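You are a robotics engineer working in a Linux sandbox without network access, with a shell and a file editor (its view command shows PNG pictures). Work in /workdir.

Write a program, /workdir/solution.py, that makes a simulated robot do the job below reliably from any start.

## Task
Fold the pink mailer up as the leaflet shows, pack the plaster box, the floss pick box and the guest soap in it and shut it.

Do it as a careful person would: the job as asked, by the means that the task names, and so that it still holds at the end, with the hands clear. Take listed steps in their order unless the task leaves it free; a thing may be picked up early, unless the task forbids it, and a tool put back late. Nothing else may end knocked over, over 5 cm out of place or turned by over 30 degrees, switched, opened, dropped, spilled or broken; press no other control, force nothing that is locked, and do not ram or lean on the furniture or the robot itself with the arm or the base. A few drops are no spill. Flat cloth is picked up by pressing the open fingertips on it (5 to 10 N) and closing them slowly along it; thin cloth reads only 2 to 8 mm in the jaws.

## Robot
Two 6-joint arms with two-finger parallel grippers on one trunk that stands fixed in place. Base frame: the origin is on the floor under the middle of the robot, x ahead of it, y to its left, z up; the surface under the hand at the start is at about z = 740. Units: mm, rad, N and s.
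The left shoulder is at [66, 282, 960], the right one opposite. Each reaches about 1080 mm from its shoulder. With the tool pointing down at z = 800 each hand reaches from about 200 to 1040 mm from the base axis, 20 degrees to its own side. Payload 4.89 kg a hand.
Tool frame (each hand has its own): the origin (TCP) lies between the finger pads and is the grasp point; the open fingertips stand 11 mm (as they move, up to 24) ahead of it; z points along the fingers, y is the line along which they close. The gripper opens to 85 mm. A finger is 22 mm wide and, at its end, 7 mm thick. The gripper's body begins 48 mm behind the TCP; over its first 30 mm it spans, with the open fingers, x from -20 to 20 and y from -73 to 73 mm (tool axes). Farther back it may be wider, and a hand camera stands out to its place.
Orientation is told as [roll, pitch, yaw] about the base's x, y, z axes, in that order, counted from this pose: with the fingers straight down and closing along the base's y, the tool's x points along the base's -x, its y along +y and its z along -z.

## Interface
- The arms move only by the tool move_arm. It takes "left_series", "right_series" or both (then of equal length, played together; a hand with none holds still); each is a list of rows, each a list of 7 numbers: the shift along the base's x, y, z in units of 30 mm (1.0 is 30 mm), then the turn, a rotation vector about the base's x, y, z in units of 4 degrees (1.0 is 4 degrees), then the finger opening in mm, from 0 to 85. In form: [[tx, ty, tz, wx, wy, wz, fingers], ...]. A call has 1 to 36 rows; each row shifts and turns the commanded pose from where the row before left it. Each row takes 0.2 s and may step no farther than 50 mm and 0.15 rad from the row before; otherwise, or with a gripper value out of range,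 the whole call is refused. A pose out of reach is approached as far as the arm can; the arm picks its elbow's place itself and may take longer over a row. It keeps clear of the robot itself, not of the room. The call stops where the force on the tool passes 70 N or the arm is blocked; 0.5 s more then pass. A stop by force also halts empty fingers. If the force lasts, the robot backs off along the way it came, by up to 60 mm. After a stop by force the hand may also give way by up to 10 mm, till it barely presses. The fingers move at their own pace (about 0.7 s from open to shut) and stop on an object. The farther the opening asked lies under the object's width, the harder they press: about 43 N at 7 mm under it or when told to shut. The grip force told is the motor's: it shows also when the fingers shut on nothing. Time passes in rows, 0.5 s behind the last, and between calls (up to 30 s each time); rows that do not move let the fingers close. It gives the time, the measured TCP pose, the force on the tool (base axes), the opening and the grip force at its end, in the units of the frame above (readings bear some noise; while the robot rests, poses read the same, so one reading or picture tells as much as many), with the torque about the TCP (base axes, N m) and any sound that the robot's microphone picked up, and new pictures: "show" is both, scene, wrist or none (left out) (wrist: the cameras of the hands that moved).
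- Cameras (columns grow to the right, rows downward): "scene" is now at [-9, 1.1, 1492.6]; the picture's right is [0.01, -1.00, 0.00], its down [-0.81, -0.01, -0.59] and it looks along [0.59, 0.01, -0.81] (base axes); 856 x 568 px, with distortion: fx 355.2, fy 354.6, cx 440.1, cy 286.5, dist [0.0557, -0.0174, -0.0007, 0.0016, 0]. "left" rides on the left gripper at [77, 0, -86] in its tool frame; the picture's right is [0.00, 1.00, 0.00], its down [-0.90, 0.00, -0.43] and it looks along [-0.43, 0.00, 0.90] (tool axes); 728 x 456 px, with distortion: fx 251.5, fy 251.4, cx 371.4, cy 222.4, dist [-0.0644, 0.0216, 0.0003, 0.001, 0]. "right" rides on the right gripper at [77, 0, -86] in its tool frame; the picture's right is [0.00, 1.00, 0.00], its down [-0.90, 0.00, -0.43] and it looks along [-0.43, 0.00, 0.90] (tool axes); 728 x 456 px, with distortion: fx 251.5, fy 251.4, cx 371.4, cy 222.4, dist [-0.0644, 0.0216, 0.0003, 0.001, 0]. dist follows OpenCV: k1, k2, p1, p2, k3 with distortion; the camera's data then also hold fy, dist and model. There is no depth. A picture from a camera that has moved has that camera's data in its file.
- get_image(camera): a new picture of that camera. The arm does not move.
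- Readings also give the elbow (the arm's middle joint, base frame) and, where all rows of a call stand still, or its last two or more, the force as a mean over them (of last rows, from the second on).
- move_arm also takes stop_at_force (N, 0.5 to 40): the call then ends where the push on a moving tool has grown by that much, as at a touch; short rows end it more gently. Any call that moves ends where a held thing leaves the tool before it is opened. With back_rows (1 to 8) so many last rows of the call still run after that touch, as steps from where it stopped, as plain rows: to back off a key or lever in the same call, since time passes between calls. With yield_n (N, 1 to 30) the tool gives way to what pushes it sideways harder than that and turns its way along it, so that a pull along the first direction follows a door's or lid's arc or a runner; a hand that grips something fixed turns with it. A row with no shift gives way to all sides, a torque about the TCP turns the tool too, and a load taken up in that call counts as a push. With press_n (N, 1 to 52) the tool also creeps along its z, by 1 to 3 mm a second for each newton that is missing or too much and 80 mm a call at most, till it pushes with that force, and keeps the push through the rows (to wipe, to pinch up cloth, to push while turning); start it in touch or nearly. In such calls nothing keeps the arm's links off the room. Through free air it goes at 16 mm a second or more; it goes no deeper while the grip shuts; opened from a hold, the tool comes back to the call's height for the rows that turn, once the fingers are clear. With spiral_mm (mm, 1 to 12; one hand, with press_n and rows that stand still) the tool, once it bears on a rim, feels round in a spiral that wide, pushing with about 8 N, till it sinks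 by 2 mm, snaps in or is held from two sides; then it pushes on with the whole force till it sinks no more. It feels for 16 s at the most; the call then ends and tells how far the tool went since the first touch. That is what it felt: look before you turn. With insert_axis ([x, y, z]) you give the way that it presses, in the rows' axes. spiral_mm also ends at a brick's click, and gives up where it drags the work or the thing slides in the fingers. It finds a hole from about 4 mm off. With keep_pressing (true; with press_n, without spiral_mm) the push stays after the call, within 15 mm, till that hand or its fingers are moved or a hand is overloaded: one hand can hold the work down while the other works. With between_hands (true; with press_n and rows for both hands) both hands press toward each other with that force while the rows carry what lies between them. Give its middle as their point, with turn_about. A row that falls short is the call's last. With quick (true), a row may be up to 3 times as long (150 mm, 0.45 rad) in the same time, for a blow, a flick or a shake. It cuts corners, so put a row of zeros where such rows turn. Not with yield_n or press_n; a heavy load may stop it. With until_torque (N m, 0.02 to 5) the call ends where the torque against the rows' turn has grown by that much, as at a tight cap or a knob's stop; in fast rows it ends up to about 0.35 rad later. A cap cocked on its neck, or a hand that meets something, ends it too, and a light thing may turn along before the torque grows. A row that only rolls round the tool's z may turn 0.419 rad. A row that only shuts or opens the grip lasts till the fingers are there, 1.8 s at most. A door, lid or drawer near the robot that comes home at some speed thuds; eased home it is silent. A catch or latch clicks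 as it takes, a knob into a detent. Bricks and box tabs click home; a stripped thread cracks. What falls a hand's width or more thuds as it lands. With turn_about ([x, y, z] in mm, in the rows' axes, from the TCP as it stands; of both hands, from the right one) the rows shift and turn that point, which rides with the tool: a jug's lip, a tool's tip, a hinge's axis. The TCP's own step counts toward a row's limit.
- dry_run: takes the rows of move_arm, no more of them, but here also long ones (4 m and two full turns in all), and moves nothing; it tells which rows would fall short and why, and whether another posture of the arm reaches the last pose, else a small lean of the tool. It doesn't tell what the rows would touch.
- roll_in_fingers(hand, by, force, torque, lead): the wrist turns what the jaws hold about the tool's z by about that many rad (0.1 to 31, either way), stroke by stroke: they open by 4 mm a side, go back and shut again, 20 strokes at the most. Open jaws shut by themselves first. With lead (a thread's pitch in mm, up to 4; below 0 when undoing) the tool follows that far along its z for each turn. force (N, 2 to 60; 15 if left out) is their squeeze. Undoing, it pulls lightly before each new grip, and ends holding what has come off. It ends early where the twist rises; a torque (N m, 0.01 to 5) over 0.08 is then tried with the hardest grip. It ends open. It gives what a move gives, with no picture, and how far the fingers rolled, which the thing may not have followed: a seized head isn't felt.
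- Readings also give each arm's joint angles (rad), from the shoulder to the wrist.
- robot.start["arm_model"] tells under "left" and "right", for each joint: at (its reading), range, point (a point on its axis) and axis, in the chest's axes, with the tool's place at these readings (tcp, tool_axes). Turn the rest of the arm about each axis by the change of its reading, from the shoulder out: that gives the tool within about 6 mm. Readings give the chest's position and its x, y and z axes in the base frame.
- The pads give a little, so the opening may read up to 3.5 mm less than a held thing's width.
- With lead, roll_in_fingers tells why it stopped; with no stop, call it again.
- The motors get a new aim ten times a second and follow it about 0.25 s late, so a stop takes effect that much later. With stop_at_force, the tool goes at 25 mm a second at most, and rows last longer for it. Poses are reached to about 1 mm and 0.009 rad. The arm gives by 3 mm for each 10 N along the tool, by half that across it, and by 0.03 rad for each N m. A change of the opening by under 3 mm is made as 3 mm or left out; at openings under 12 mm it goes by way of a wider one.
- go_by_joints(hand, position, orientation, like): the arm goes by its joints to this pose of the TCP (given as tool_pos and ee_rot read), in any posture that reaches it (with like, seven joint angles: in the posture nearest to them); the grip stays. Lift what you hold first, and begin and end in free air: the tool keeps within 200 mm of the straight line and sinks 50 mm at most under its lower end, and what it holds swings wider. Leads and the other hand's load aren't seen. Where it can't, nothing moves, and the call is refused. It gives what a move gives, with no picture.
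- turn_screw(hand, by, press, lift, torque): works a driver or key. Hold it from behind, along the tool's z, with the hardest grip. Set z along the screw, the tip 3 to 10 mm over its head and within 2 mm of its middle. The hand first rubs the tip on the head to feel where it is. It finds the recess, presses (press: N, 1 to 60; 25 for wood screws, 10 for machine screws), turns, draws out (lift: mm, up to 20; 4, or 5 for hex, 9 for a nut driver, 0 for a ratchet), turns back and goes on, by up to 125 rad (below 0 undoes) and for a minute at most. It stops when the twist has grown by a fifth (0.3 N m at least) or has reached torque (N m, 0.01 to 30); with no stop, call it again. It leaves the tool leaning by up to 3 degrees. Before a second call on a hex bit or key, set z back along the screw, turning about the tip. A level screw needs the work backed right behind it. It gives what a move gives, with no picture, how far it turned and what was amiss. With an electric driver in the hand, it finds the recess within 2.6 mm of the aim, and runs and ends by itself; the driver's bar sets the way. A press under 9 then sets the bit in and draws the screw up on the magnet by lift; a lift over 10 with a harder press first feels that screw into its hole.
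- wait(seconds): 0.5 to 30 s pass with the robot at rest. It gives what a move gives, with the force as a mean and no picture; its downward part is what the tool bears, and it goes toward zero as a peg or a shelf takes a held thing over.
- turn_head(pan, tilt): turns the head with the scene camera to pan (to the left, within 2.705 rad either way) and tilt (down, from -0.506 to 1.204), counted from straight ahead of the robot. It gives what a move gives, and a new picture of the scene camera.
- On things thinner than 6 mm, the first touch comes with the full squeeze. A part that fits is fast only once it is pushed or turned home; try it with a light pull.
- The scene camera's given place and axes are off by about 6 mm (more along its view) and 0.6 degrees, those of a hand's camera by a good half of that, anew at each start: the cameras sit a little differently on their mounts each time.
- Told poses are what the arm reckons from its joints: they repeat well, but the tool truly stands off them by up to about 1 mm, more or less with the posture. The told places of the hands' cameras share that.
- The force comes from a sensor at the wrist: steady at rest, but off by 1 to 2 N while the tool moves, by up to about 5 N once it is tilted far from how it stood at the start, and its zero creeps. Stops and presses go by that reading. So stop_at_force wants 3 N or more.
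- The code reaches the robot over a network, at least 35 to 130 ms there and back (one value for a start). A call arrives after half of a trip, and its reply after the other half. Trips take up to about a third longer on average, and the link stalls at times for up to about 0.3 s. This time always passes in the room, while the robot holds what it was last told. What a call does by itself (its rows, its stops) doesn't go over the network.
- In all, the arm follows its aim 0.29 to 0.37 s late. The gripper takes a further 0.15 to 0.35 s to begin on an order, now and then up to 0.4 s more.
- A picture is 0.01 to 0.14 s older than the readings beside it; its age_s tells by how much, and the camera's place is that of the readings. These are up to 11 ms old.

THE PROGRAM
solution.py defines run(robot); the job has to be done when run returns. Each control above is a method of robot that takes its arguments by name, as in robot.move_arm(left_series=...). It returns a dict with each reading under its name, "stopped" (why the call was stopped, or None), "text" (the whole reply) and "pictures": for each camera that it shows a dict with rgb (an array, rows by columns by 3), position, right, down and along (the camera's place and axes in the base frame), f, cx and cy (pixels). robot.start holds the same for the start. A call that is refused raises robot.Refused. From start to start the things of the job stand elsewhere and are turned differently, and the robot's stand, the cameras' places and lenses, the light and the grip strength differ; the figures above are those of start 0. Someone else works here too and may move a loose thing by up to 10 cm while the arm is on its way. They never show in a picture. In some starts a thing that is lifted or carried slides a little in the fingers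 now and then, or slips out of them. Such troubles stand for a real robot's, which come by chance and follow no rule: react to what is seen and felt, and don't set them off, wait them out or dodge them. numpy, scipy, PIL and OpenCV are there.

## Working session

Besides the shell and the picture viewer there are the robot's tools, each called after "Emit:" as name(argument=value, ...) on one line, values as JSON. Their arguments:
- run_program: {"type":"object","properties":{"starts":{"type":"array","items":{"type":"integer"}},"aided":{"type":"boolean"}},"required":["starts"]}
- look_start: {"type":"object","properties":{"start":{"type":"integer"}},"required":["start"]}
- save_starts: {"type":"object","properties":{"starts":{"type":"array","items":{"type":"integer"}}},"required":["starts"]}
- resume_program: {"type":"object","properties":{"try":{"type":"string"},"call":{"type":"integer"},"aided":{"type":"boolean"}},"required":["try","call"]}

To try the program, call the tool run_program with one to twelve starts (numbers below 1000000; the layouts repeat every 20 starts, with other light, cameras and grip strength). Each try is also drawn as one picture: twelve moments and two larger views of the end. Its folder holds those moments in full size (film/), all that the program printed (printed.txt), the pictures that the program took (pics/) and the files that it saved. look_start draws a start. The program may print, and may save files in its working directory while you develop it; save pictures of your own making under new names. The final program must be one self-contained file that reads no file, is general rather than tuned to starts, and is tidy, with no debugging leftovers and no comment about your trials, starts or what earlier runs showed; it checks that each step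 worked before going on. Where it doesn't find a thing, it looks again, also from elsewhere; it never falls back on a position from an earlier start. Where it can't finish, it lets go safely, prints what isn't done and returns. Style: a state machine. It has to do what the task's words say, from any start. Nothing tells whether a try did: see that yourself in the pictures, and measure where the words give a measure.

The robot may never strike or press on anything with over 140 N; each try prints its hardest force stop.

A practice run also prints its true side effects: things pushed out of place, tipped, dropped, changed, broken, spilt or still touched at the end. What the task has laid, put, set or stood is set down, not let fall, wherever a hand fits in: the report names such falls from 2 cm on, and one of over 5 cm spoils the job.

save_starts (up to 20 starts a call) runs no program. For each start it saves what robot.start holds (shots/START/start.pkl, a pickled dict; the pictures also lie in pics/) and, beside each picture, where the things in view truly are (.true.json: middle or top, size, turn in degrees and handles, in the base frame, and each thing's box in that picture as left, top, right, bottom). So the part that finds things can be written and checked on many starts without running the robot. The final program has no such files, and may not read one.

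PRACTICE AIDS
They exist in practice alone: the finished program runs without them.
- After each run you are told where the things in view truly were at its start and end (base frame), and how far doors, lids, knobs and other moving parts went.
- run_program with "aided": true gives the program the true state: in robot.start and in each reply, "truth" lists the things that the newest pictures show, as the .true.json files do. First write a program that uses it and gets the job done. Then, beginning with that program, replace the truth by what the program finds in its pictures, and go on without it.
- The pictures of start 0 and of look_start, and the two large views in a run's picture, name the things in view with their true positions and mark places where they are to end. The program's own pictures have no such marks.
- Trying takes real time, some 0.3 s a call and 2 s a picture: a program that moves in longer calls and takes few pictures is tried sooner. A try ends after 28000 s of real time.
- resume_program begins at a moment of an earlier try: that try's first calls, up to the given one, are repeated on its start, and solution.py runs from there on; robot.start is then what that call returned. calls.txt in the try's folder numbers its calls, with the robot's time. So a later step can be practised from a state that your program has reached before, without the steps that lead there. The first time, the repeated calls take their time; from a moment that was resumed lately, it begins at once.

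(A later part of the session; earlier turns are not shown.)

View /tmp/a.png

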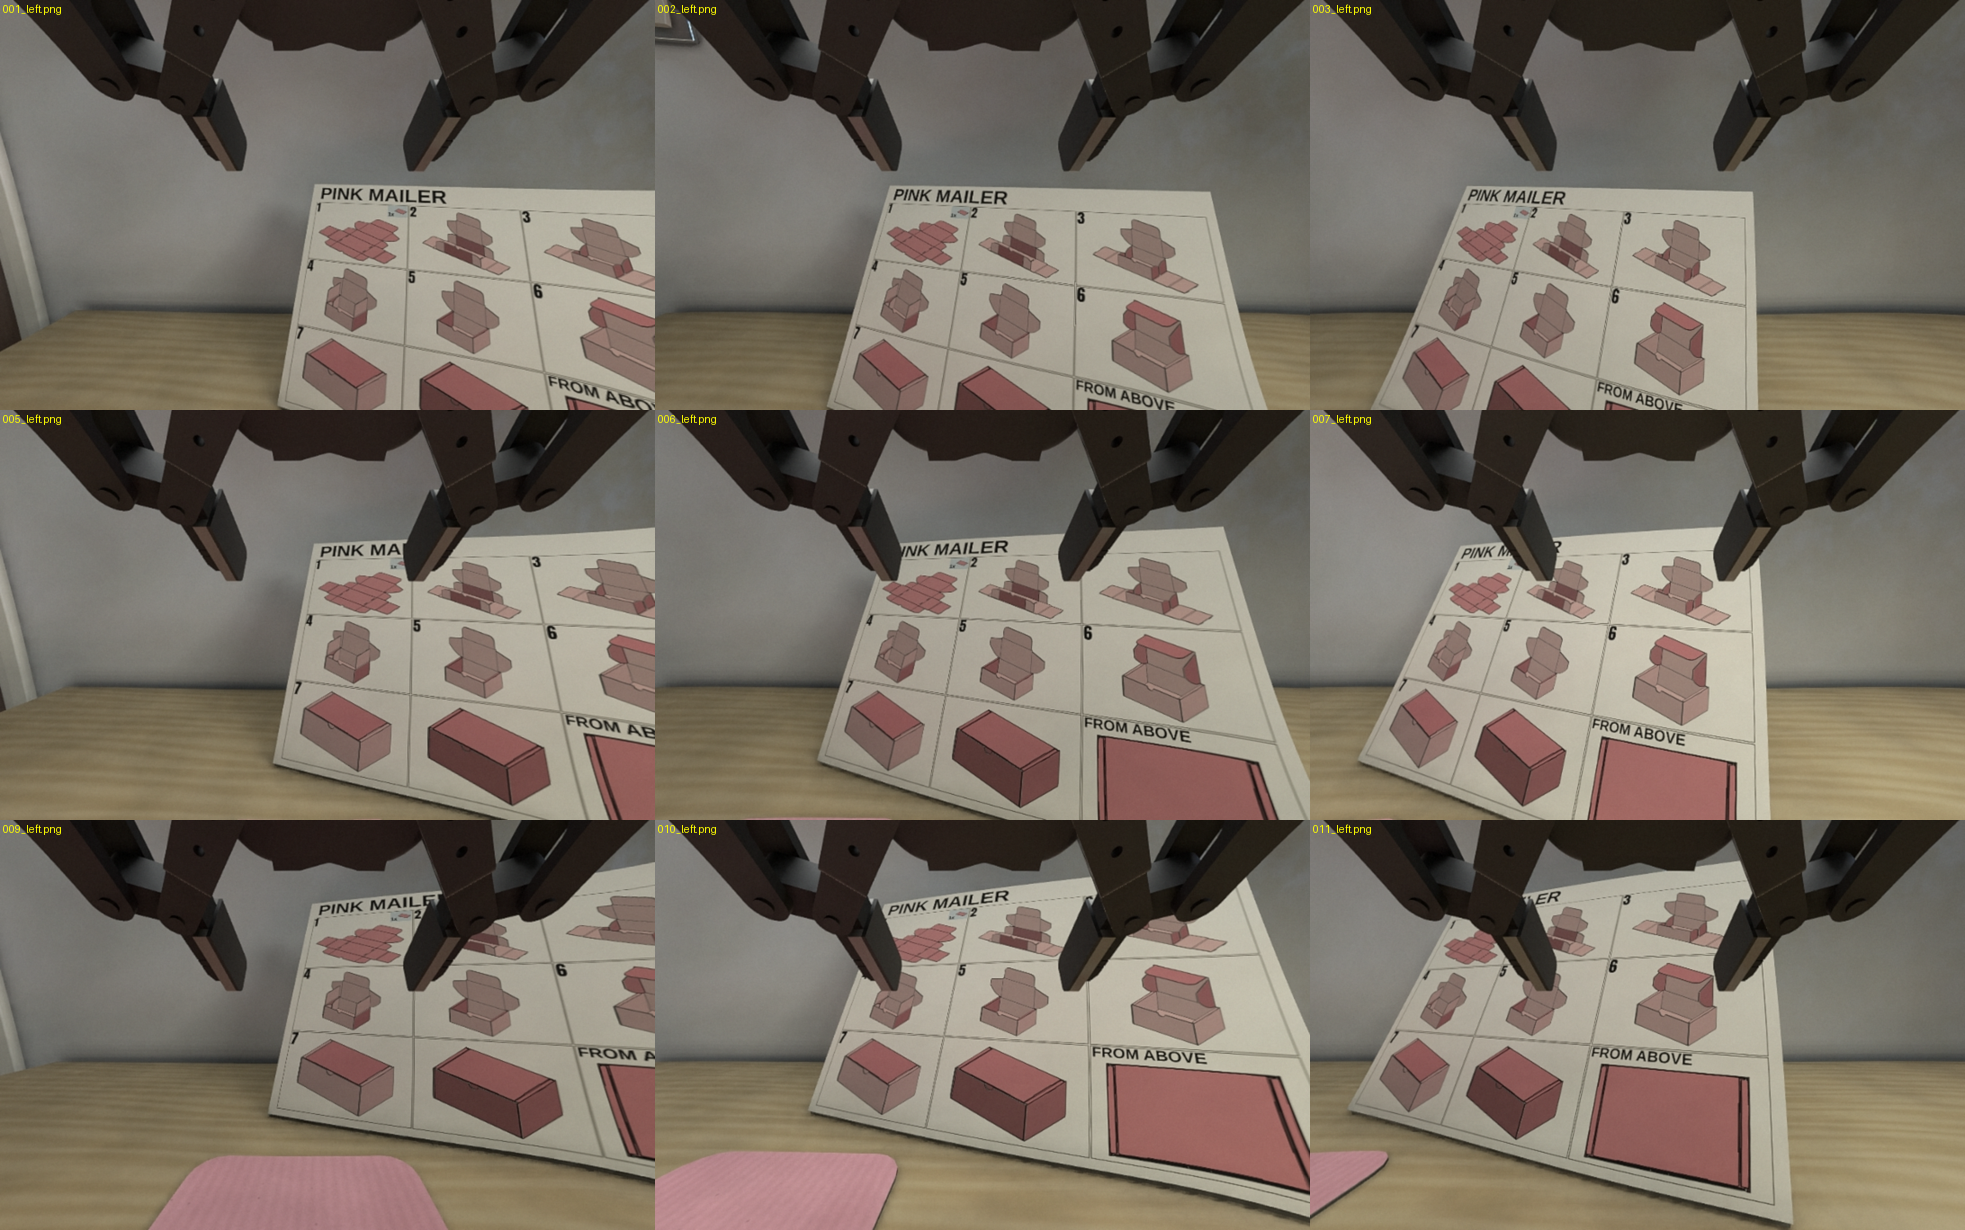

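View /tmp/b.png

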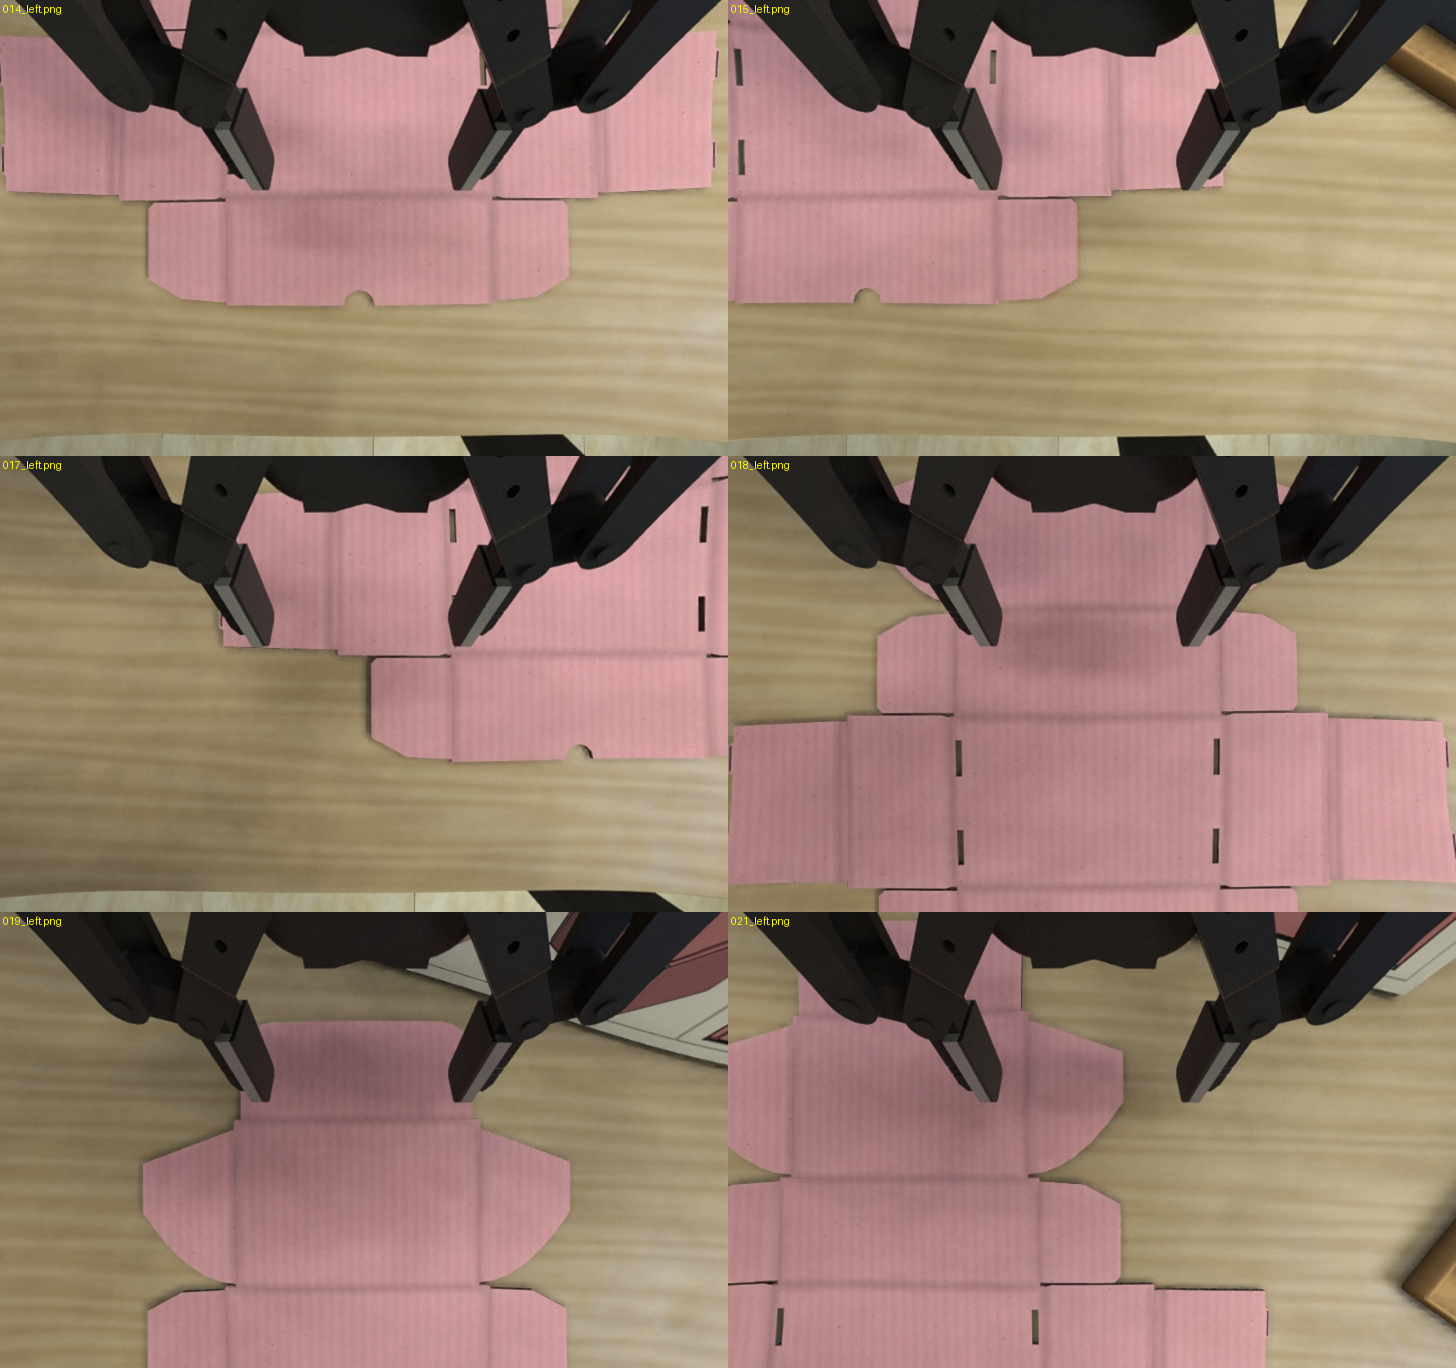

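```bash
cd /workdir; cat > dev/vis.py <<'EOF'
import numpy as np, json, cv2
from PIL import Image
def load(f):
    c=json.load(open(f.replace('.png','.json')))
    c['rgb']=np.array(Image.open(f).convert('RGB'))
    for k in('position','right','down','along','dist'): c[k]=np.array(c[k],float)
    return c
def project(c,P):
    d=np.asarray(P,float)-c['position']
    z=d@c['along']; z=np.where(z<1e-3,1e-3,z); x=d@c['right']/z; y=d@c['down']/z
    k1,k2,p1,p2,k3=c['dist']; r2=x*x+y*y; s=1+k1*r2+k2*r2**2+k3*r2**3
    xd=x*s+2*p1*x*y+p2*(r2+2*x*x); yd=y*s+p1*(r2+2*y*y)+2*p2*x*y
    u=c['f']*xd+c['cx']; v=c['fy']*yd+c['cy']
    u=np.where(r2>4,-1000,u)
    return np.stack([u,v],-1)
def rect(c,x0,x1,y0,y1,z,res):
    xs=np.arange(x1,x0,-res); ys=np.arange(y1,y0,-res)
    X,Y=np.meshgrid(xs,ys,indexing='ij')
    uv=project(c,np.stack([X,Y,np.full_like(X,z)],-1)).astype(np.float32)
    return cv2.remap(c['rgb'],uv[...,0],uv[...,1],cv2.INTER_CUBIC),uv
EOF
python3 - <<'EOF'
import sys; sys.path.insert(0,'/workdir/dev')
from vis import *
import glob
best=None
for n in ('014','015','017','018','019','021'):
    c=load(f'runs/002_start0/pics/{n}_left.png')
    im,uv=rect(c,346.,856.,311-270.,311+270.,743,0.4)
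    ok=(uv[...,0]>2)&(uv[...,0]<725)&(uv[...,1]>2)&(uv[...,1]<453)
    dark=cv2.dilate((im.max(2)<75).astype(np.uint8),np.ones((9,9)))
    dark=cv2.morphologyEx(dark,cv2.MORPH_OPEN,np.ones((31,31)))
    w=np.where(ok&(dark==0),1/(50+np.hypot(uv[...,0]-371,uv[...,1]-170)),0)
    if best is None: best=w;out=im.copy()
    else:
        m=w>best; out[m]=im[m]; best=np.maximum(best,w)
for v in range(-250,251,50):
    cv2.putText(out,str(v),(int((270-v)/0.4)-10,15),0,0.5,(0,0,255),1); cv2.line(out,(int((270-v)/0.4),15),(int((270-v)/0.4),30),(0,0,255),1)
for u in range(-150,351,50):
    cv2.putText(out,str(u),(20,int((350-u)/0.4)+4),0,0.5,(0,0,255),1); cv2.line(out,(0,int((350-u)/0.4)),(15,int((350-u)/0.4)),(0,0,255),1)
Image.fromarray(out).save('/tmp/mosaic.png')
a=Image.open('runs/002_start0/pics/006_left.png').rotate(180).crop((170,130,728,456)).resize((1674,978),Image.LANCZOS); a.save('/tmp/leaf.png')
EOF
```

```text
(no output)
```

View /tmp/mosaic.png

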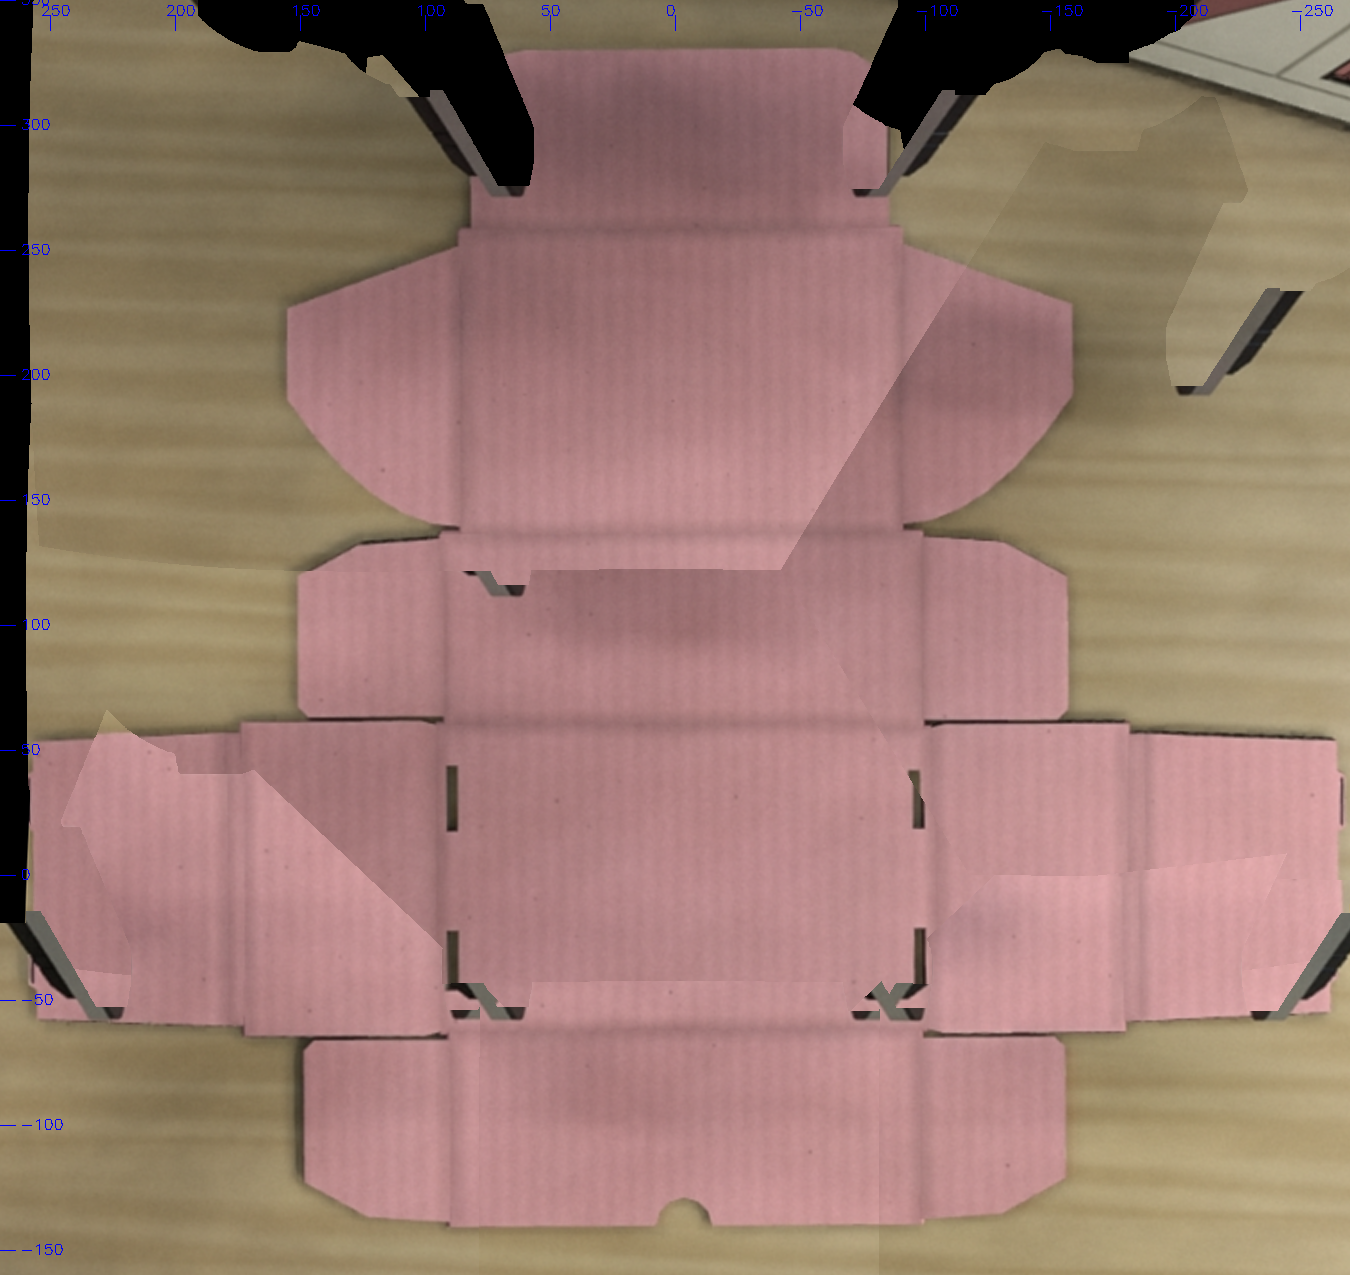

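View /tmp/leaf.png

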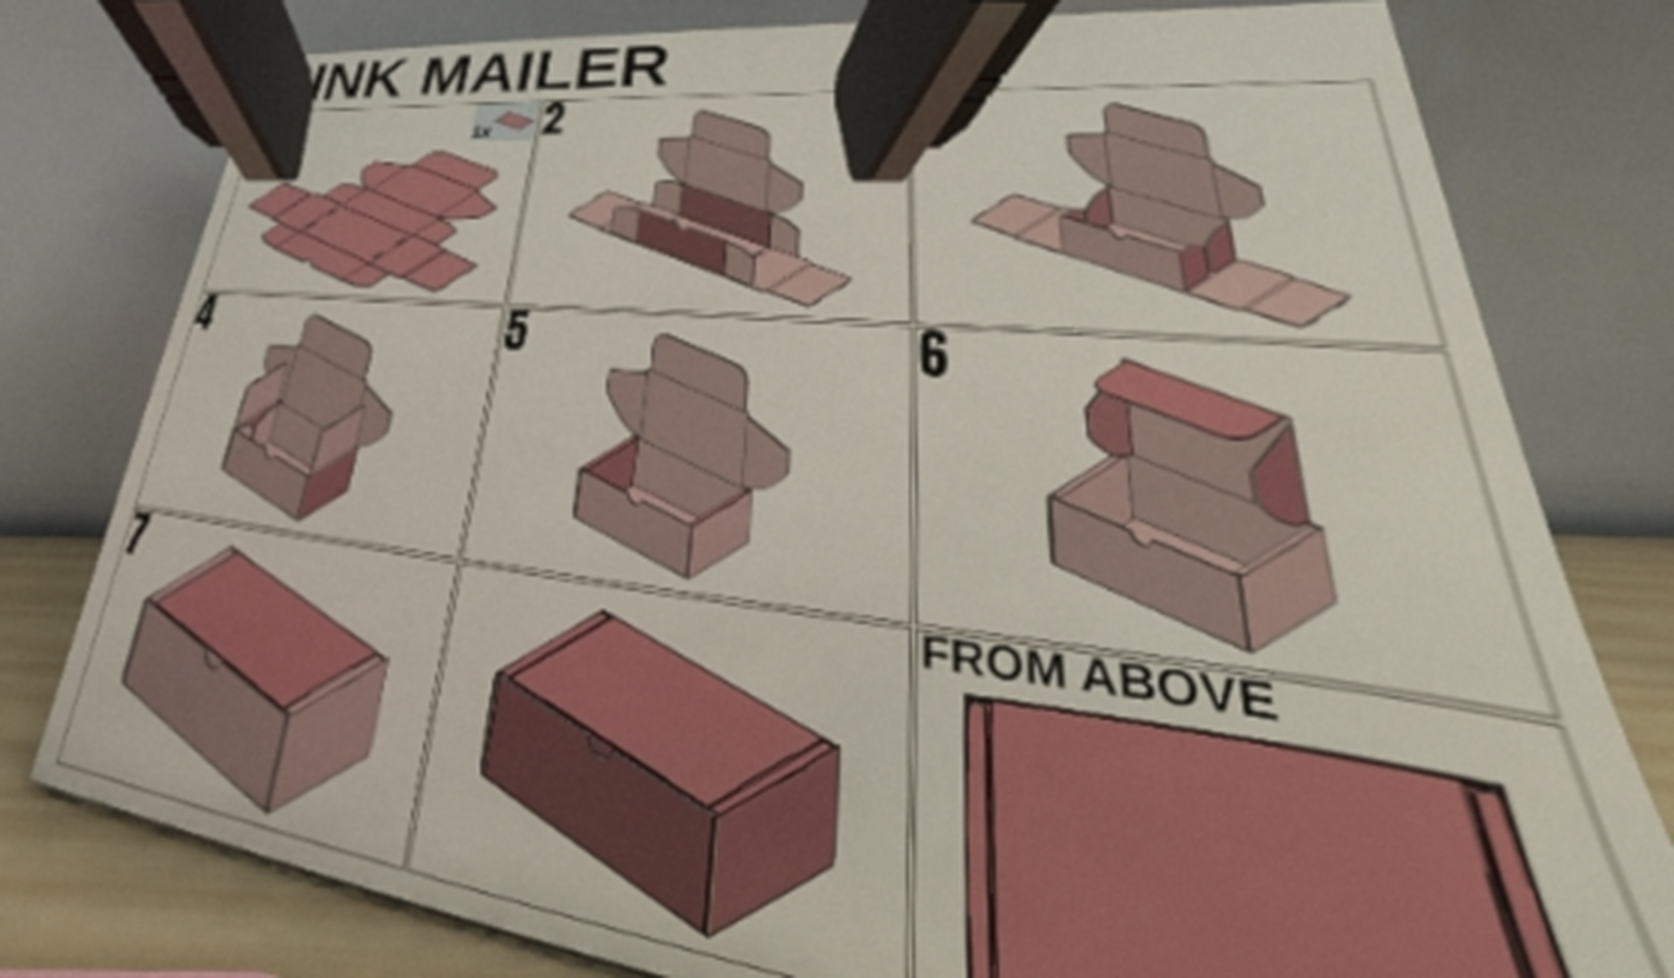

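```bash
cd /workdir; cat > dev/lib1.py <<'EOF'
import numpy as np, json
from scipy.spatial.transform import Rotation as Rot
np.set_printoptions(precision=1,suppress=True,linewidth=200)
R0=np.diag([-1.,1,-1])
X,Y,Z=np.eye(3)
def rot(axis,deg):
    a=np.array(axis,float); return Rot.from_rotvec(a/np.linalg.norm(a)*np.radians(deg)).as_matrix()
def pose_of(r,h):
    return np.array(r[h+'_tool_pos'],float), Rot.from_euler('xyz',r[h+'_ee_rot']).as_matrix()@R0
SHORT={'front wall':'F','back wall':'B','lid':'lid','tuck flap':'flap'}
class Bot:
    def __init__(s,robot):
        s.robot=robot; s.r=robot.start
        s.cmd={h:pose_of(s.r,h) for h in('left','right')}
        s.grip={h:float(np.clip(s.r[h+'_opening'],0,85)) for h in('left','right')}
        for h in s.grip:
            if s.grip[h]<2: s.grip[h]=0
        s.T={}
        s.note(robot.start)
    def note(s,r):
        for t in r.get('truth',[]): s.T[t['name'].replace('pink mailer ','')]=t
    def angles(s,cam='scene',tag=''):
        r=s.robot.get_image(camera=cam); s.note(r)
        o=[]
        for t in r['truth']:
            n=t['name'].replace('pink mailer ','')
            if 'now' in t: o.append(SHORT.get(n,''.join(w[0] for w in n.split()))+'=%.0f'%t['now'])
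            if n=='pink mailer': o.append('M%s yaw%.0f tilt%s'%(t['centre'],t['yaw']+90,t['tilt']))
        print('  ##',tag,' '.join(o))
    def rows(s,h,way,step=45,rstep=0.14):
        p0,Rr=s.cmd[h]; rows=[]
        for w in way:
            p=np.array(w[0],float); R=Rr if len(w)<2 or w[1] is None else w[1]
            if len(w)>2 and w[2] is not None: s.grip[h]=w[2]
            rv=Rot.from_matrix(R@Rr.T).as_rotvec()
            n=int(max(1,np.ceil(np.linalg.norm(p-p0)/step),np.ceil(np.linalg.norm(rv)/rstep)))
            rows+=[[float(v) for v in list((p-p0)/n/30)+list(np.degrees(rv)/n/4)+[s.grip[h]]]]*n
            p0,Rr=p,R
        s.cmd[h]=(p0,Rr)
        return rows
    def move(s,left=None,right=None,step=45,show=None,tag=None,**kw):
        ser={h:s.rows(h,w,step) for h,w in(('left',left),('right',right)) if w}
        n=max(len(v) for v in ser.values())
        for h in ser: ser[h]=ser[h]+[[0]*6+[s.grip[h]]]*(n-len(ser[h]))
        for i in range(0,n,36):
            a={h+'_series':v[i:i+36] for h,v in ser.items()}
            if show and i+36>=n: a['show']=show
            s.r=s.robot.move_arm(**a,**kw); s.note(s.r)
            if s.r['stopped']: break
        if s.r['stopped'] or 'press_n' in kw:
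            for h in ser: s.cmd[h]=(pose_of(s.r,h)[0],s.cmd[h][1] if 'stop_at_force' in kw or 'press_n' in kw else pose_of(s.r,h)[1])
        if tag is not None:
            print(tag,'t=%.0f'%s.r['clock'],' | '.join('%s %s err%s F%s o%.1f'%(h[0],np.array(s.r[h+'_tool_pos']),s.r[h+'_tool_pos']-s.cmd[h][0],np.array(s.r[h+'_force']),s.r[h+'_opening']) for h in s.cmd),s.r['stopped'] or '',[l for l in s.r['text'].split('\n') if 'sound' in l or 'hear' in l] or '')
        return s.r
    def go(s,h,p,R=None,grip=None,**kw):
        return s.move(**{h:[(p,R,grip)]},**kw)
    def rel(s,h,d,**kw):
        return s.go(h,s.cmd[h][0]+np.array(d,float),**kw)
EOF
cat dev/lib1.py > solution.py; cat >> solution.py <<'EOF'
def run(robot):
    b=Bot(robot)
    C=np.array([505.7,310.6,740])
    Rr=rot(X,35)@rot(Z,90)@R0   # wrist leans to the right
    print(Rr[:,2],Rr[:,0])
    Rr=rot(X,35)@R0
    tip=C+[35,-50,3]
    b.move(left=[(C+[-139-11-6,30,24+15],R0,0)],right=[(tip+[0,0,150]-Rr[:,2]*24,Rr,0)],tag='above')
    b.go('right',tip+[0,0,15]-Rr[:,2]*24,tag='r down')
    b.rel('right',[0,0,-20],stop_at_force=10,tag='r touch')
    print(b.r['text'])
    b.rel('right',[0,0,-2],tag='r press')
    b.rel('left',[0,0,-20],stop_at_force=4,tag='l touch')
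    b.rel('left',[0,0,0],tag='l same')
    b.rel('left',[0,0,1],tag='l up')
    b.rel('left',[15,0,0],stop_at_force=4,tag='l edge')
    b.angles('left')
    p=b.cmd['left'][0].copy()
    for th in (5,10,20,30,45,60):
        t=np.radians(th)
        b.go('left',p+[77*(1-np.cos(t))+0.5,0,77*np.sin(t)],tag='th%d'%th)
        b.angles('left')
    b.go('left',[C[0]-63-11,p[1],740+24+45],tag='90'); b.angles('left')
    b.rel('left',[-45,0,0],tag='rel'); b.angles('left')
    robot.wait(seconds=10); b.angles('left')
    b.go('left',[C[0]-63-11+26,p[1],740+24+45],tag='120'); b.angles('left')
    b.rel('left',[-70,0,0],tag='rel'); b.angles('left')
    b.go('left',[C[0]-63-11+26,p[1],740+24+45],tag='120')
    b.go('left',[C[0]-63-11+45,p[1],740+24+25],tag='150'); b.angles('left')
    b.go('left',[C[0]-63-11+26,p[1],740+24+45],tag='120')
    b.rel('left',[-70,0,0],tag='rel'); b.angles('left')
    robot.wait(seconds=10); b.angles('scene')
EOF
```

```text
(no output)
```

Emit:
run_program(starts=[0], aided=true)

```text
start 0: the program ran to its end; ended at 50 s after 39 calls; force stops 1, the hardest at 70 N; side effects: mailer is still touched; picture: runs/003_start0/film.png
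truly, at the start (base frame, mm): pink mailer middle [506.0, 311.0, 741.0], turned -90.0 degrees; plaster box middle [592.0, -132.0, 752.0], turned 140.0 degrees; pink mailer inside top [510.0, 311.0, 743.0], turned -90.0 degrees; floss pick box middle [542.0, -198.0, 752.0], turned 143.0 degrees; guest soap middle [492.0, -264.0, 753.0], turned 146.0 degrees; order tray middle [542.0, -198.0, 746.0], turned 143.0 degrees; pink mailer back wall middle [606.0, 311.0, 741.0], turned to -0.0 degrees (shut 90.0, open 0.0); grey tub middle [568.0, -475.0, 760.0], turned -90.0 degrees; pink mailer right back ear middle [605.0, 188.0, 741.0], turned to 0.0 degrees (shut 90.0, open 0.0); pink mailer right outer wall middle [507.0, 174.0, 741.0], turned to -0.0 degrees (shut 90.0, open 0.0); pink mailer front wall middle [406.0, 310.0, 741.0], turned to 0.0 degrees (shut 90.0, open 0.0); pink mailer left back ear middle [604.0, 434.0, 741.0], turned to 0.0 degrees (shut 90.0, open 0.0); pink mailer left outer wall middle [505.0, 448.0, 741.0], turned to 0.0 degrees (shut 90.0, open 0.0); pink mailer lid middle [704.0, 312.0, 741.0], turned to 0.0 degrees (shut 90.0, open 0.0); pink mailer right wall top middle [507.0, 132.0, 741.0], turned to 0.0 degrees (shut 90.0, open 0.0); pink mailer right front ear middle [408.0, 187.0, 741.0], turned to -0.0 degrees (shut 90.0, open 0.0)
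truly, at the end (base frame, mm): pink mailer middle [513.0, 311.0, 741.0], turned -91.0 degrees; pink mailer inside top [517.0, 311.0, 743.0], turned -91.0 degrees; pink mailer front wall middle [414.0, 312.0, 742.0], turned to 1.2 degrees (shut 90.0, open 0.0); pink mailer right outer wall middle [512.0, 174.0, 741.0], turned to 0.0 degrees (shut 90.0, open 0.0); pink mailer right back ear middle [611.0, 187.0, 742.0], turned to 0.0 degrees (shut 90.0, open 0.0); pink mailer back wall middle [614.0, 310.0, 741.0], turned to -0.0 degrees (shut 90.0, open 0.0); pink mailer left front ear middle [416.0, 434.0, 742.0], turned to 0.0 degrees (shut 90.0, open 0.0); pink mailer right wall top middle [512.0, 132.0, 742.0], turned to 0.0 degrees (shut 90.0, open 0.0); pink mailer right front ear middle [414.0, 189.0, 742.0], turned to 0.0 degrees (shut 90.0, open 0.0); pink mailer right inner wall middle [511.0, 91.0, 741.0], turned to -0.0 degrees (shut 90.0, open 0.0); pink mailer left outer wall middle [515.0, 448.0, 741.0], turned to -0.0 degrees (shut 90.0, open 0.0); pink mailer right lid wing middle [711.0, 193.0, 742.0], turned to 0.0 degrees (shut 90.0, open 0.0); pink mailer lid middle [712.0, 309.0, 741.0], turned to 0.0 degrees (shut 90.0, open 0.0); pink mailer left back ear middle [613.0, 432.0, 742.0], turned to 0.0 degrees (shut 90.0, open 0.0); pink mailer left wall top middle [515.0, 490.0, 741.0], turned to -0.0 degrees (shut 90.0, open 0.0); pink mailer left inner wall middle [516.0, 531.0, 741.0], turned to 0.0 degrees (shut 90.0, open 0.0)
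truly, parts that move: pink mailer back wall turns from 90 (shut) to 0 (open) degrees: -0 at the start, -0 to -0 on the way, -0 at the end; pink mailer right back ear turns from 90 (shut) to 0 (open) degrees: 0 at the start, 0 to 0 on the way, 0 at the end; pink mailer right outer wall turns from 90 (shut) to 0 (open) degrees: -0 at the start, -0 to -0 on the way, 0 at the end; pink mailer front wall turns from 90 (shut) to 0 (open) degrees: 0 at the start, 0 to 1.2 on the way, 1.2 at the end; pink mailer left back ear turns from 90 (shut) to 0 (open) degrees: 0 at the start, 0 to 0 on the way, 0 at the end; pink mailer left outer wall turns from 90 (shut) to 0 (open) degrees: 0 at the start, 0 to 0 on the way, -0 at the end; pink mailer lid turns from 90 (shut) to 0 (open) degrees: 0 at the start, 0 to 0 on the way, 0 at the end; pink mailer right wall top turns from 90 (shut) to 0 (open) degrees: 0 at the start, 0 to 0 on the way, 0 at the end
row=0 rbe=0 B=-0 lfe=0 rwt=0 rfe=0 riw=0 rlw=0 lid=-0 low=-0
th45 t=18 l [387.2 341.  819. ] err[ 0.1  0.6 -0.1] F[-0.3 -0.7 -0.8] o0.0 | r [539.8 247.2 765.7] err[ 0.  -0.2  2.2] F[4.1 0.2 2.7] o0.0  
  ##  M[513.0, 310.0, 741.0] yaw-1 tilt0 row=0 F=1 rbe=0 B=-0 rwt=0 lfe=0 rfe=0 riw=0 rlw=0 lid=-0 low=-0
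th60 t=19 l [402.7 341.1 831.9] err[-0.3  0.7  0.5] F[ 0.3 -0.2 -0.2] o0.0 | r [539.8 247.2 765.7] err[ 0.  -0.2  2.2] F[4.2 0.4 2.8] o0.0  
  ##  M[513.0, 310.0, 741.0] yaw-1 tilt0 row=0 rbe=0 F=1 B=-0 rwt=0 lfe=0 rfe=0 riw=0 low=-0 rlw=0 lid=0
90 t=20 l [431.1 340.7 808.9] err[-0.6  0.3 -0.1] F[-0.5  0.2  0.2] o0.0 | r [539.6 247.5 765.7] err[-0.2  0.1  2.2] F[4.4 1.1 2.5] o0.0  
  ##  M[513.0, 311.0, 741.0] yaw-1 tilt0 F=1 row=0 rbe=0 B=-0 lfe=0 rwt=0 rfe=0 low=-0 riw=0 rlw=0 lid=0
rel t=21 l [387.1 340.6 809. ] err[0.4 0.2 0. ] F[ 0.1  0.  -0.3] o0.0 | r [539.9 247.1 765.7] err[ 0.1 -0.3  2.2] F[4.1 0.8 3.2] o0.0  
  ##  M[513.0, 311.0, 741.0] yaw-1 tilt0 F=1 row=0 rbe=0 B=0 lfe=0 rwt=0 rfe=0 riw=0 rlw=0 low=0 lid=-0
  ##  M[513.0, 311.0, 741.0] yaw-1 tilt0 F=1 row=-0 rbe=0 B=-0 lfe=0 rwt=0 rfe=0 riw=-0 rlw=0 low=-0 lid=0
120 t=33 l [458.  340.3 809.1] err[ 0.3 -0.1  0.1] F[0.2 0.1 0.1] o0.0 | r [539.7 247.4 765.7] err[-0.1  0.   2.2] F[4.1 0.7 2.9] o0.0  
  ##  M[513.0, 311.0, 741.0] yaw-1 tilt0 row=0 F=1 rbe=0 B=-0 rwt=0 lfe=0 low=0 rfe=0 riw=-0 lwt=0 rlw=0
rel t=34 l [388.  340.5 809.1] err[0.3 0.1 0.1] F[ 0.4 -0.1 -0.5] o0.0 | r [539.9 247.2 765.7] err[ 0.1 -0.2  2.2] F[4.2 1.1 2.6] o0.0  
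  ##  M[513.0, 311.0, 741.0] yaw-1 tilt0 F=1 row=0 rbe=0 B=-0 lfe=0 rwt=0 rfe=0 riw=-0 low=-0 rlw=0 lid=0
120 t=36 l [458.2 340.5 809.2] err[0.5 0.1 0.2] F[ 0.   0.  -0.2] o0.0 | r [539.7 247.3 765.7] err[-0.1 -0.1  2.2] F[3.7 1.  2.9] o0.0  
150 t=36 l [476.9 340.7 788.6] err[ 0.2  0.3 -0.4] F[-0.1  0.1  0.3] o0.0 | r [539.8 247.3 765.7] err[ 0.  -0.1  2.2] F[5.  0.7 2.5] o0.0  
  ##  M[513.0, 311.0, 741.0] yaw-1 tilt0 row=0 F=1 rbe=0 B=-0 rwt=0 lfe=0 low=0 rfe=0 riw=-0 lwt=0 lbe=0
120 t=38 l [458.1 340.5 809.1] err[0.4 0.1 0.1] F[0.6 0.  0. ] o0.0 | r [539.7 247.2 765.7] err[-0.1 -0.2  2.2] F[3.8 0.9 2.7] o0.0  
rel t=39 l [387.6 340.7 809.2] err[-0.1  0.3  0.2] F[ 0.2 -0.3 -0.9] o0.0 | r [539.9 247.2 765.7] err[ 0.1 -0.2  2.2] F[4.4 1.1 2.4] o0.0  
  ##  M[513.0, 311.0, 741.0] yaw-1 tilt0 F=1 row=0 rbe=0 B=-0 lfe=0 rwt=-0 rfe=0 riw=-0 low=-0 rlw=0 lid=0
  ##  M[513.0, 311.0, 741.0] yaw-1 tilt0 F=1 row=0 rbe=0 B=-0 lfe=0 rwt=0 rfe=0 riw=-0 low=-0 rlw=0 lid=0
```

```bash
cd /workdir; d=$(ls -d runs/* | tail -1); echo $d; cat $d/printed.txt
```

```text
runs/003_start0
[ 0.   0.6 -0.8] [-0.  -0.8 -0.6]
above t=3 l [349.5 341.2 779.2] err[-0.2  0.6  0.2] F[-0.5  0.   0.4] o0.0 | r [540.  247.  912.9] err[-0.7  0.2  0.2] F[4.7 0.9 1.3] o0.0  
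r down t=4 l [349.6 341.1 779.2] err[-0.1  0.5  0.2] F[-0.2  0.1  0.4] o0.0 | r [540.3 247.5 777.8] err[-0.4  0.7  0.1] F[4.3 0.7 0.8] o0.0  
r touch t=6 l [349.5 341.1 779.3] err[-0.2  0.5  0.3] F[ 0.  -0.1  0.4] o0.0 | r [539.8 247.4 765.5] err[0. 0. 0.] F[4.2 0.7 4.2] o0.0 stopped in row 1 (right hand): the force on the tool changed by as much as was asked; the commanded pose now lies on the row's line, as far along as the tool got 
clock: 6.1
left_tool_pos: [349.5, 341.1, 779.3]
left_ee_rot: [-0.004, 0.004, 0.0]
left_force: [0.0, -0.1, 0.4]
left_wrist_torque: [0.03, -0.02, 0.03]
left_opening: 0.0
left_finger_force: 34.7
left_joint angles: [-0.199, 0.049, 0.0, 2.705, 2.751, 1.569, -0.199]
left_elbow: [82.2, 417.2, 1384.2]
right_tool_pos: [539.8, 247.4, 765.5]
right_ee_rot: [0.611, -0.002, 0.003]
right_force: [4.2, 0.7, 4.2]
right_wrist_torque: [-0.14, 0.55, 0.39]
right_opening: 0.0
right_finger_force: 31.9
right_joint angles: [0.644, 0.935, 0.0, 1.456, 2.789, 1.093, 0.738]
right_elbow: [328.9, -209.1, 1212.0]
right joints allow a turn about the tool's z of: [2.269, -3.665]
chest position: [0.1, 0.1, 959.9]
chest axes: [[1.0, 0.0, 0.0], [0.0, 1.0, 0.0], [0.0, 0.0, 1.0]]
head pan, tilt: [0.014, 0.935]
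stopped in row 1 (right hand): the force on the tool changed by as much as was asked; the commanded pose now lies on the row's line, as far along as the tool got
r press t=7 l [349.5 341.  779.3] err[-0.2  0.4  0.3] F[-0.2  0.   0.4] o0.0 | r [539.8 247.4 765.2] err[0.  0.  1.7] F[ 3.7 -0.1  7.2] o0.0  
l touch t=9 l [349.  340.4 763.7] err[0. 0. 0.] F[0.1 0.3 0.7] o0.0 | r [539.8 247.2 765.6] err[ 0.  -0.2  2.1] F[4.3 0.6 3.1] o0.0 stopped in row 1 (left hand): the force on the tool passed its limit at 70 N (the readings are from after the stop); the commanded pose is now the measured one 
l same t=10 l [348.9 340.5 763.8] err[-0.1  0.1  0.1] F[ 0.1  0.6 -0.4] o0.0 | r [539.8 247.2 765.7] err[ 0.  -0.2  2.2] F[3.8 0.5 2.8] o0.0  
l up t=11 l [349.  340.6 765. ] err[0.  0.2 0.3] F[ 0.1  1.2 -0.6] o0.0 | r [539.8 247.2 765.7] err[ 0.  -0.2  2.2] F[3.9 0.3 2.7] o0.0  
l edge t=12 l [363.7 340.6 765.1] err[-0.3  0.2  0.4] F[-1.6  0.8  0.3] o0.0 | r [540.  247.2 765.7] err[ 0.2 -0.2  2.2] F[5.3 0.7 2.7] o0.0  
  ##  M[513.0, 310.0, 741.0] yaw-1 tilt0 F=-0 row=0 rbe=0 B=0 lfe=0 rwt=0 rfe=0 riw=0 rlw=0 lid=-0 low=-0
th5 t=13 l [364.8 340.8 771.2] err[ 0.   0.4 -0.2] F[ 0.  -0.1 -0.3] o0.0 | r [539.8 247.2 765.7] err[ 0.  -0.2  2.2] F[4.5 0.4 2.7] o0.0  
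  ##  M[513.0, 310.0, 741.0] yaw-1 tilt0 F=1 row=0 rbe=0 B=0 lfe=0 rwt=0 rfe=0 riw=0 rlw=0 lid=-0 low=-0
th10 t=14 l [365.7 340.6 778.1] err[0.  0.2 0. ] F[ 0.  -0.3  0. ] o0.0 | r [539.8 247.2 765.7] err[ 0.  -0.2  2.2] F[4.2 0.7 2.7] o0.0  
  ##  M[513.0, 310.0, 741.0] yaw-1 tilt0 F=1 row=0 rbe=0 B=0 lfe=0 rwt=0 rfe=0 riw=0 rlw=0 lid=-0 low=-0
th20 t=15 l [369.2 340.8 791.1] err[0.1 0.4 0.1] F[ 0.4  0.7 -0.3] o0.0 | r [539.8 247.2 765.7] err[ 0.  -0.2  2.2] F[4.4 0.4 2.4] o0.0  
  ##  M[513.0, 310.0, 741.0] yaw-1 tilt0 F=1 row=0 rbe=0 B=0 lfe=0 rwt=0 rfe=0 riw=0 rlw=0 lid=-0 low=-0
th30 t=16 l [375.  340.8 803.1] err[ 0.2  0.4 -0.1] F[ 0.5  0.1 -0.3] o0.0 | r [539.8 247.2 765.7] err[ 0.  -0.2  2.2] F[3.8 0.6 2.6] o0.0  
  ##  M[513.0, 310.0, 741.0] yaw-1 tilt0 F=1 row=0 rbe=0 B=-0 lfe=0 rwt=0 rfe=0 riw=0 rlw=0 lid=-0 low=-0
th45 t=18 l [387.2 341.  819. ] err[ 0.1  0.6 -0.1] F[-0.3 -0.7 -0.8] o0.0 | r [539.8 247.2 765.7] err[ 0.  -0.2  2.2] F[4.1 0.2 2.7] o0.0  
  ##  M[513.0, 310.0, 741.0] yaw-1 tilt0 row=0 F=1 rbe=0 B=-0 rwt=0 lfe=0 rfe=0 riw=0 rlw=0 lid=-0 low=-0
th60 t=19 l [402.7 341.1 831.9] err[-0.3  0.7  0.5] F[ 0.3 -0.2 -0.2] o0.0 | r [539.8 247.2 765.7] err[ 0.  -0.2  2.2] F[4.2 0.4 2.8] o0.0  
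  ##  M[513.0, 310.0, 741.0] yaw-1 tilt0 row=0 rbe=0 F=1 B=-0 rwt=0 lfe=0 rfe=0 riw=0 low=-0 rlw=0 lid=0
90 t=20 l [431.1 340.7 808.9] err[-0.6  0.3 -0.1] F[-0.5  0.2  0.2] o0.0 | r [539.6 247.5 765.7] err[-0.2  0.1  2.2] F[4.4 1.1 2.5] o0.0  
  ##  M[513.0, 311.0, 741.0] yaw-1 tilt0 F=1 row=0 rbe=0 B=-0 lfe=0 rwt=0 rfe=0 low=-0 riw=0 rlw=0 lid=0
rel t=21 l [387.1 340.6 809. ] err[0.4 0.2 0. ] F[ 0.1  0.  -0.3] o0.0 | r [539.9 247.1 765.7] err[ 0.1 -0.3  2.2] F[4.1 0.8 3.2] o0.0  
  ##  M[513.0, 311.0, 741.0] yaw-1 tilt0 F=1 row=0 rbe=0 B=0 lfe=0 rwt=0 rfe=0 riw=0 rlw=0 low=0 lid=-0
  ##  M[513.0, 311.0, 741.0] yaw-1 tilt0 F=1 row=-0 rbe=0 B=-0 lfe=0 rwt=0 rfe=0 riw=-0 rlw=0 low=-0 lid=0
120 t=33 l [458.  340.3 809.1] err[ 0.3 -0.1  0.1] F[0.2 0.1 0.1] o0.0 | r [539.7 247.4 765.7] err[-0.1  0.   2.2] F[4.1 0.7 2.9] o0.0  
  ##  M[513.0, 311.0, 741.0] yaw-1 tilt0 row=0 F=1 rbe=0 B=-0 rwt=0 lfe=0 low=0 rfe=0 riw=-0 lwt=0 rlw=0
rel t=34 l [388.  340.5 809.1] err[0.3 0.1 0.1] F[ 0.4 -0.1 -0.5] o0.0 | r [539.9 247.2 765.7] err[ 0.1 -0.2  2.2] F[4.2 1.1 2.6] o0.0  
  ##  M[513.0, 311.0, 741.0] yaw-1 tilt0 F=1 row=0 rbe=0 B=-0 lfe=0 rwt=0 rfe=0 riw=-0 low=-0 rlw=0 lid=0
120 t=36 l [458.2 340.5 809.2] err[0.5 0.1 0.2] F[ 0.   0.  -0.2] o0.0 | r [539.7 247.3 765.7] err[-0.1 -0.1  2.2] F[3.7 1.  2.9] o0.0  
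150 t=36 l [476.9 340.7 788.6] err[ 0.2  0.3 -0.4] F[-0.1  0.1  0.3] o0.0 | r [539.8 247.3 765.7] err[ 0.  -0.1  2.2] F[5.  0.7 2.5] o0.0  
  ##  M[513.0, 311.0, 741.0] yaw-1 tilt0 row=0 F=1 rbe=0 B=-0 rwt=0 lfe=0 low=0 rfe=0 riw=-0 lwt=0 lbe=0
120 t=38 l [458.1 340.5 809.1] err[0.4 0.1 0.1] F[0.6 0.  0. ] o0.0 | r [539.7 247.2 765.7] err[-0.1 -0.2  2.2] F[3.8 0.9 2.7] o0.0  
rel t=39 l [387.6 340.7 809.2] err[-0.1  0.3  0.2] F[ 0.2 -0.3 -0.9] o0.0 | r [539.9 247.2 765.7] err[ 0.1 -0.2  2.2] F[4.4 1.1 2.4] o0.0  
  ##  M[513.0, 311.0, 741.0] yaw-1 tilt0 F=1 row=0 rbe=0 B=-0 lfe=0 rwt=-0 rfe=0 riw=-0 low=-0 rlw=0 lid=0
  ##  M[513.0, 311.0, 741.0] yaw-1 tilt0 F=1 row=0 rbe=0 B=-0 lfe=0 rwt=0 rfe=0 riw=-0 low=-0 rlw=0 lid=0
```

```bash
cd /workdir; python3 - <<'EOF'
s=open('dev/lib1.py').read()
s=s.replace("SHORT=","LOG=open('log.txt','w')\ndef print(*a):\n    LOG.write(' '.join(str(x) for x in a)+'\\n'); LOG.flush()\nSHORT=")
s=s.replace("if 'now' in t: o.append","if 'now' in t and abs(t['now'])>0.6: o.append")
s=s.replace("s.r['stopped'] or ''","(s.r['stopped'] or '')[:90]")
s=s.replace("for h in s.cmd),","for h in (s.cmd if both else ser)),").replace("tag=None,**kw","tag=None,both=False,**kw")
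s=s.replace("[l for l in s.r['text'].split('\\n') if 'sound' in l or 'hear' in l] or ''","[l for l in s.r['text'].split('\\n')[2:] if not l.startswith(('left','right','chest','head','stopped','clock'))] or ''")
open('dev/lib1.py','w').write(s)
EOF
cat > dev/last.sh <<'EOF'
#!/bin/bash
d=$(ls -d /workdir/runs/* | tail -1); echo $d $(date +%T); cat $(find $d -name log.txt)
EOF
chmod +x dev/last.sh
cat dev/lib1.py > solution.py; cat >> solution.py <<'EOF'
def run(robot):
    b=Bot(robot)
    C=np.array([505.7,310.6,740])
    Rr=rot(Y,-15)@rot(X,25)@R0
    Rr=rot(X,30)@rot(Z,90)@R0
    tip=C+[40,-60,3]
    b.move(left=[(C+[-139-11-6,60,24+15],R0,0)],right=[(tip+[0,0,150]-Rr[:,2]*24,Rr,0)],tag='above')
    b.go('right',tip+[0,0,10]-Rr[:,2]*24,tag='r down')
    b.rel('right',[0,0,0],press_n=20,insert_axis=[0,0,-1],keep_pressing=True,tag='r press')
    b.rel('left',[0,0,-12],tag='l near')
    b.rel('left',[0,0,-6],step=0.7,stop_at_force=4,tag='l touch',both=True)
    b.rel('left',[0,0,0.7],tag='l up')
    b.rel('left',[12,0,0],step=1,stop_at_force=4,tag='l edge',both=True)
    b.angles('left')
    p=b.cmd['left'][0].copy()
    for th in (5,20,45):
        t=np.radians(th)
        b.go('left',p+[77*(1-np.cos(t))+1,0,77*np.sin(t)],tag='th%d'%th,step=6)
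        b.angles('left')
    b.go('left',[C[0]-63-11,p[1],740+24+55],tag='90'); b.angles('left')
    b.rel('left',[-65,0,0],tag='rel'); b.angles('left')
    robot.wait(seconds=10); b.angles('left')
    b.go('left',[C[0]-63-11+26,p[1],740+24+45],tag='120'); b.angles('left')
    b.rel('left',[-90,0,0],tag='rel'); b.angles('left')
    b.go('left',[C[0]-63-11+26,p[1],740+24+45],tag='120')
    b.go('left',[C[0]-63-11+45,p[1],740+24+25],tag='150'); b.angles('left')
    b.go('left',[C[0]-63-11+26,p[1],740+24+45],tag='120')
    b.rel('left',[-90,0,0],tag='rel'); b.angles('left')
    robot.wait(seconds=10); b.angles('scene')
EOF
```

```text
(no output)
```

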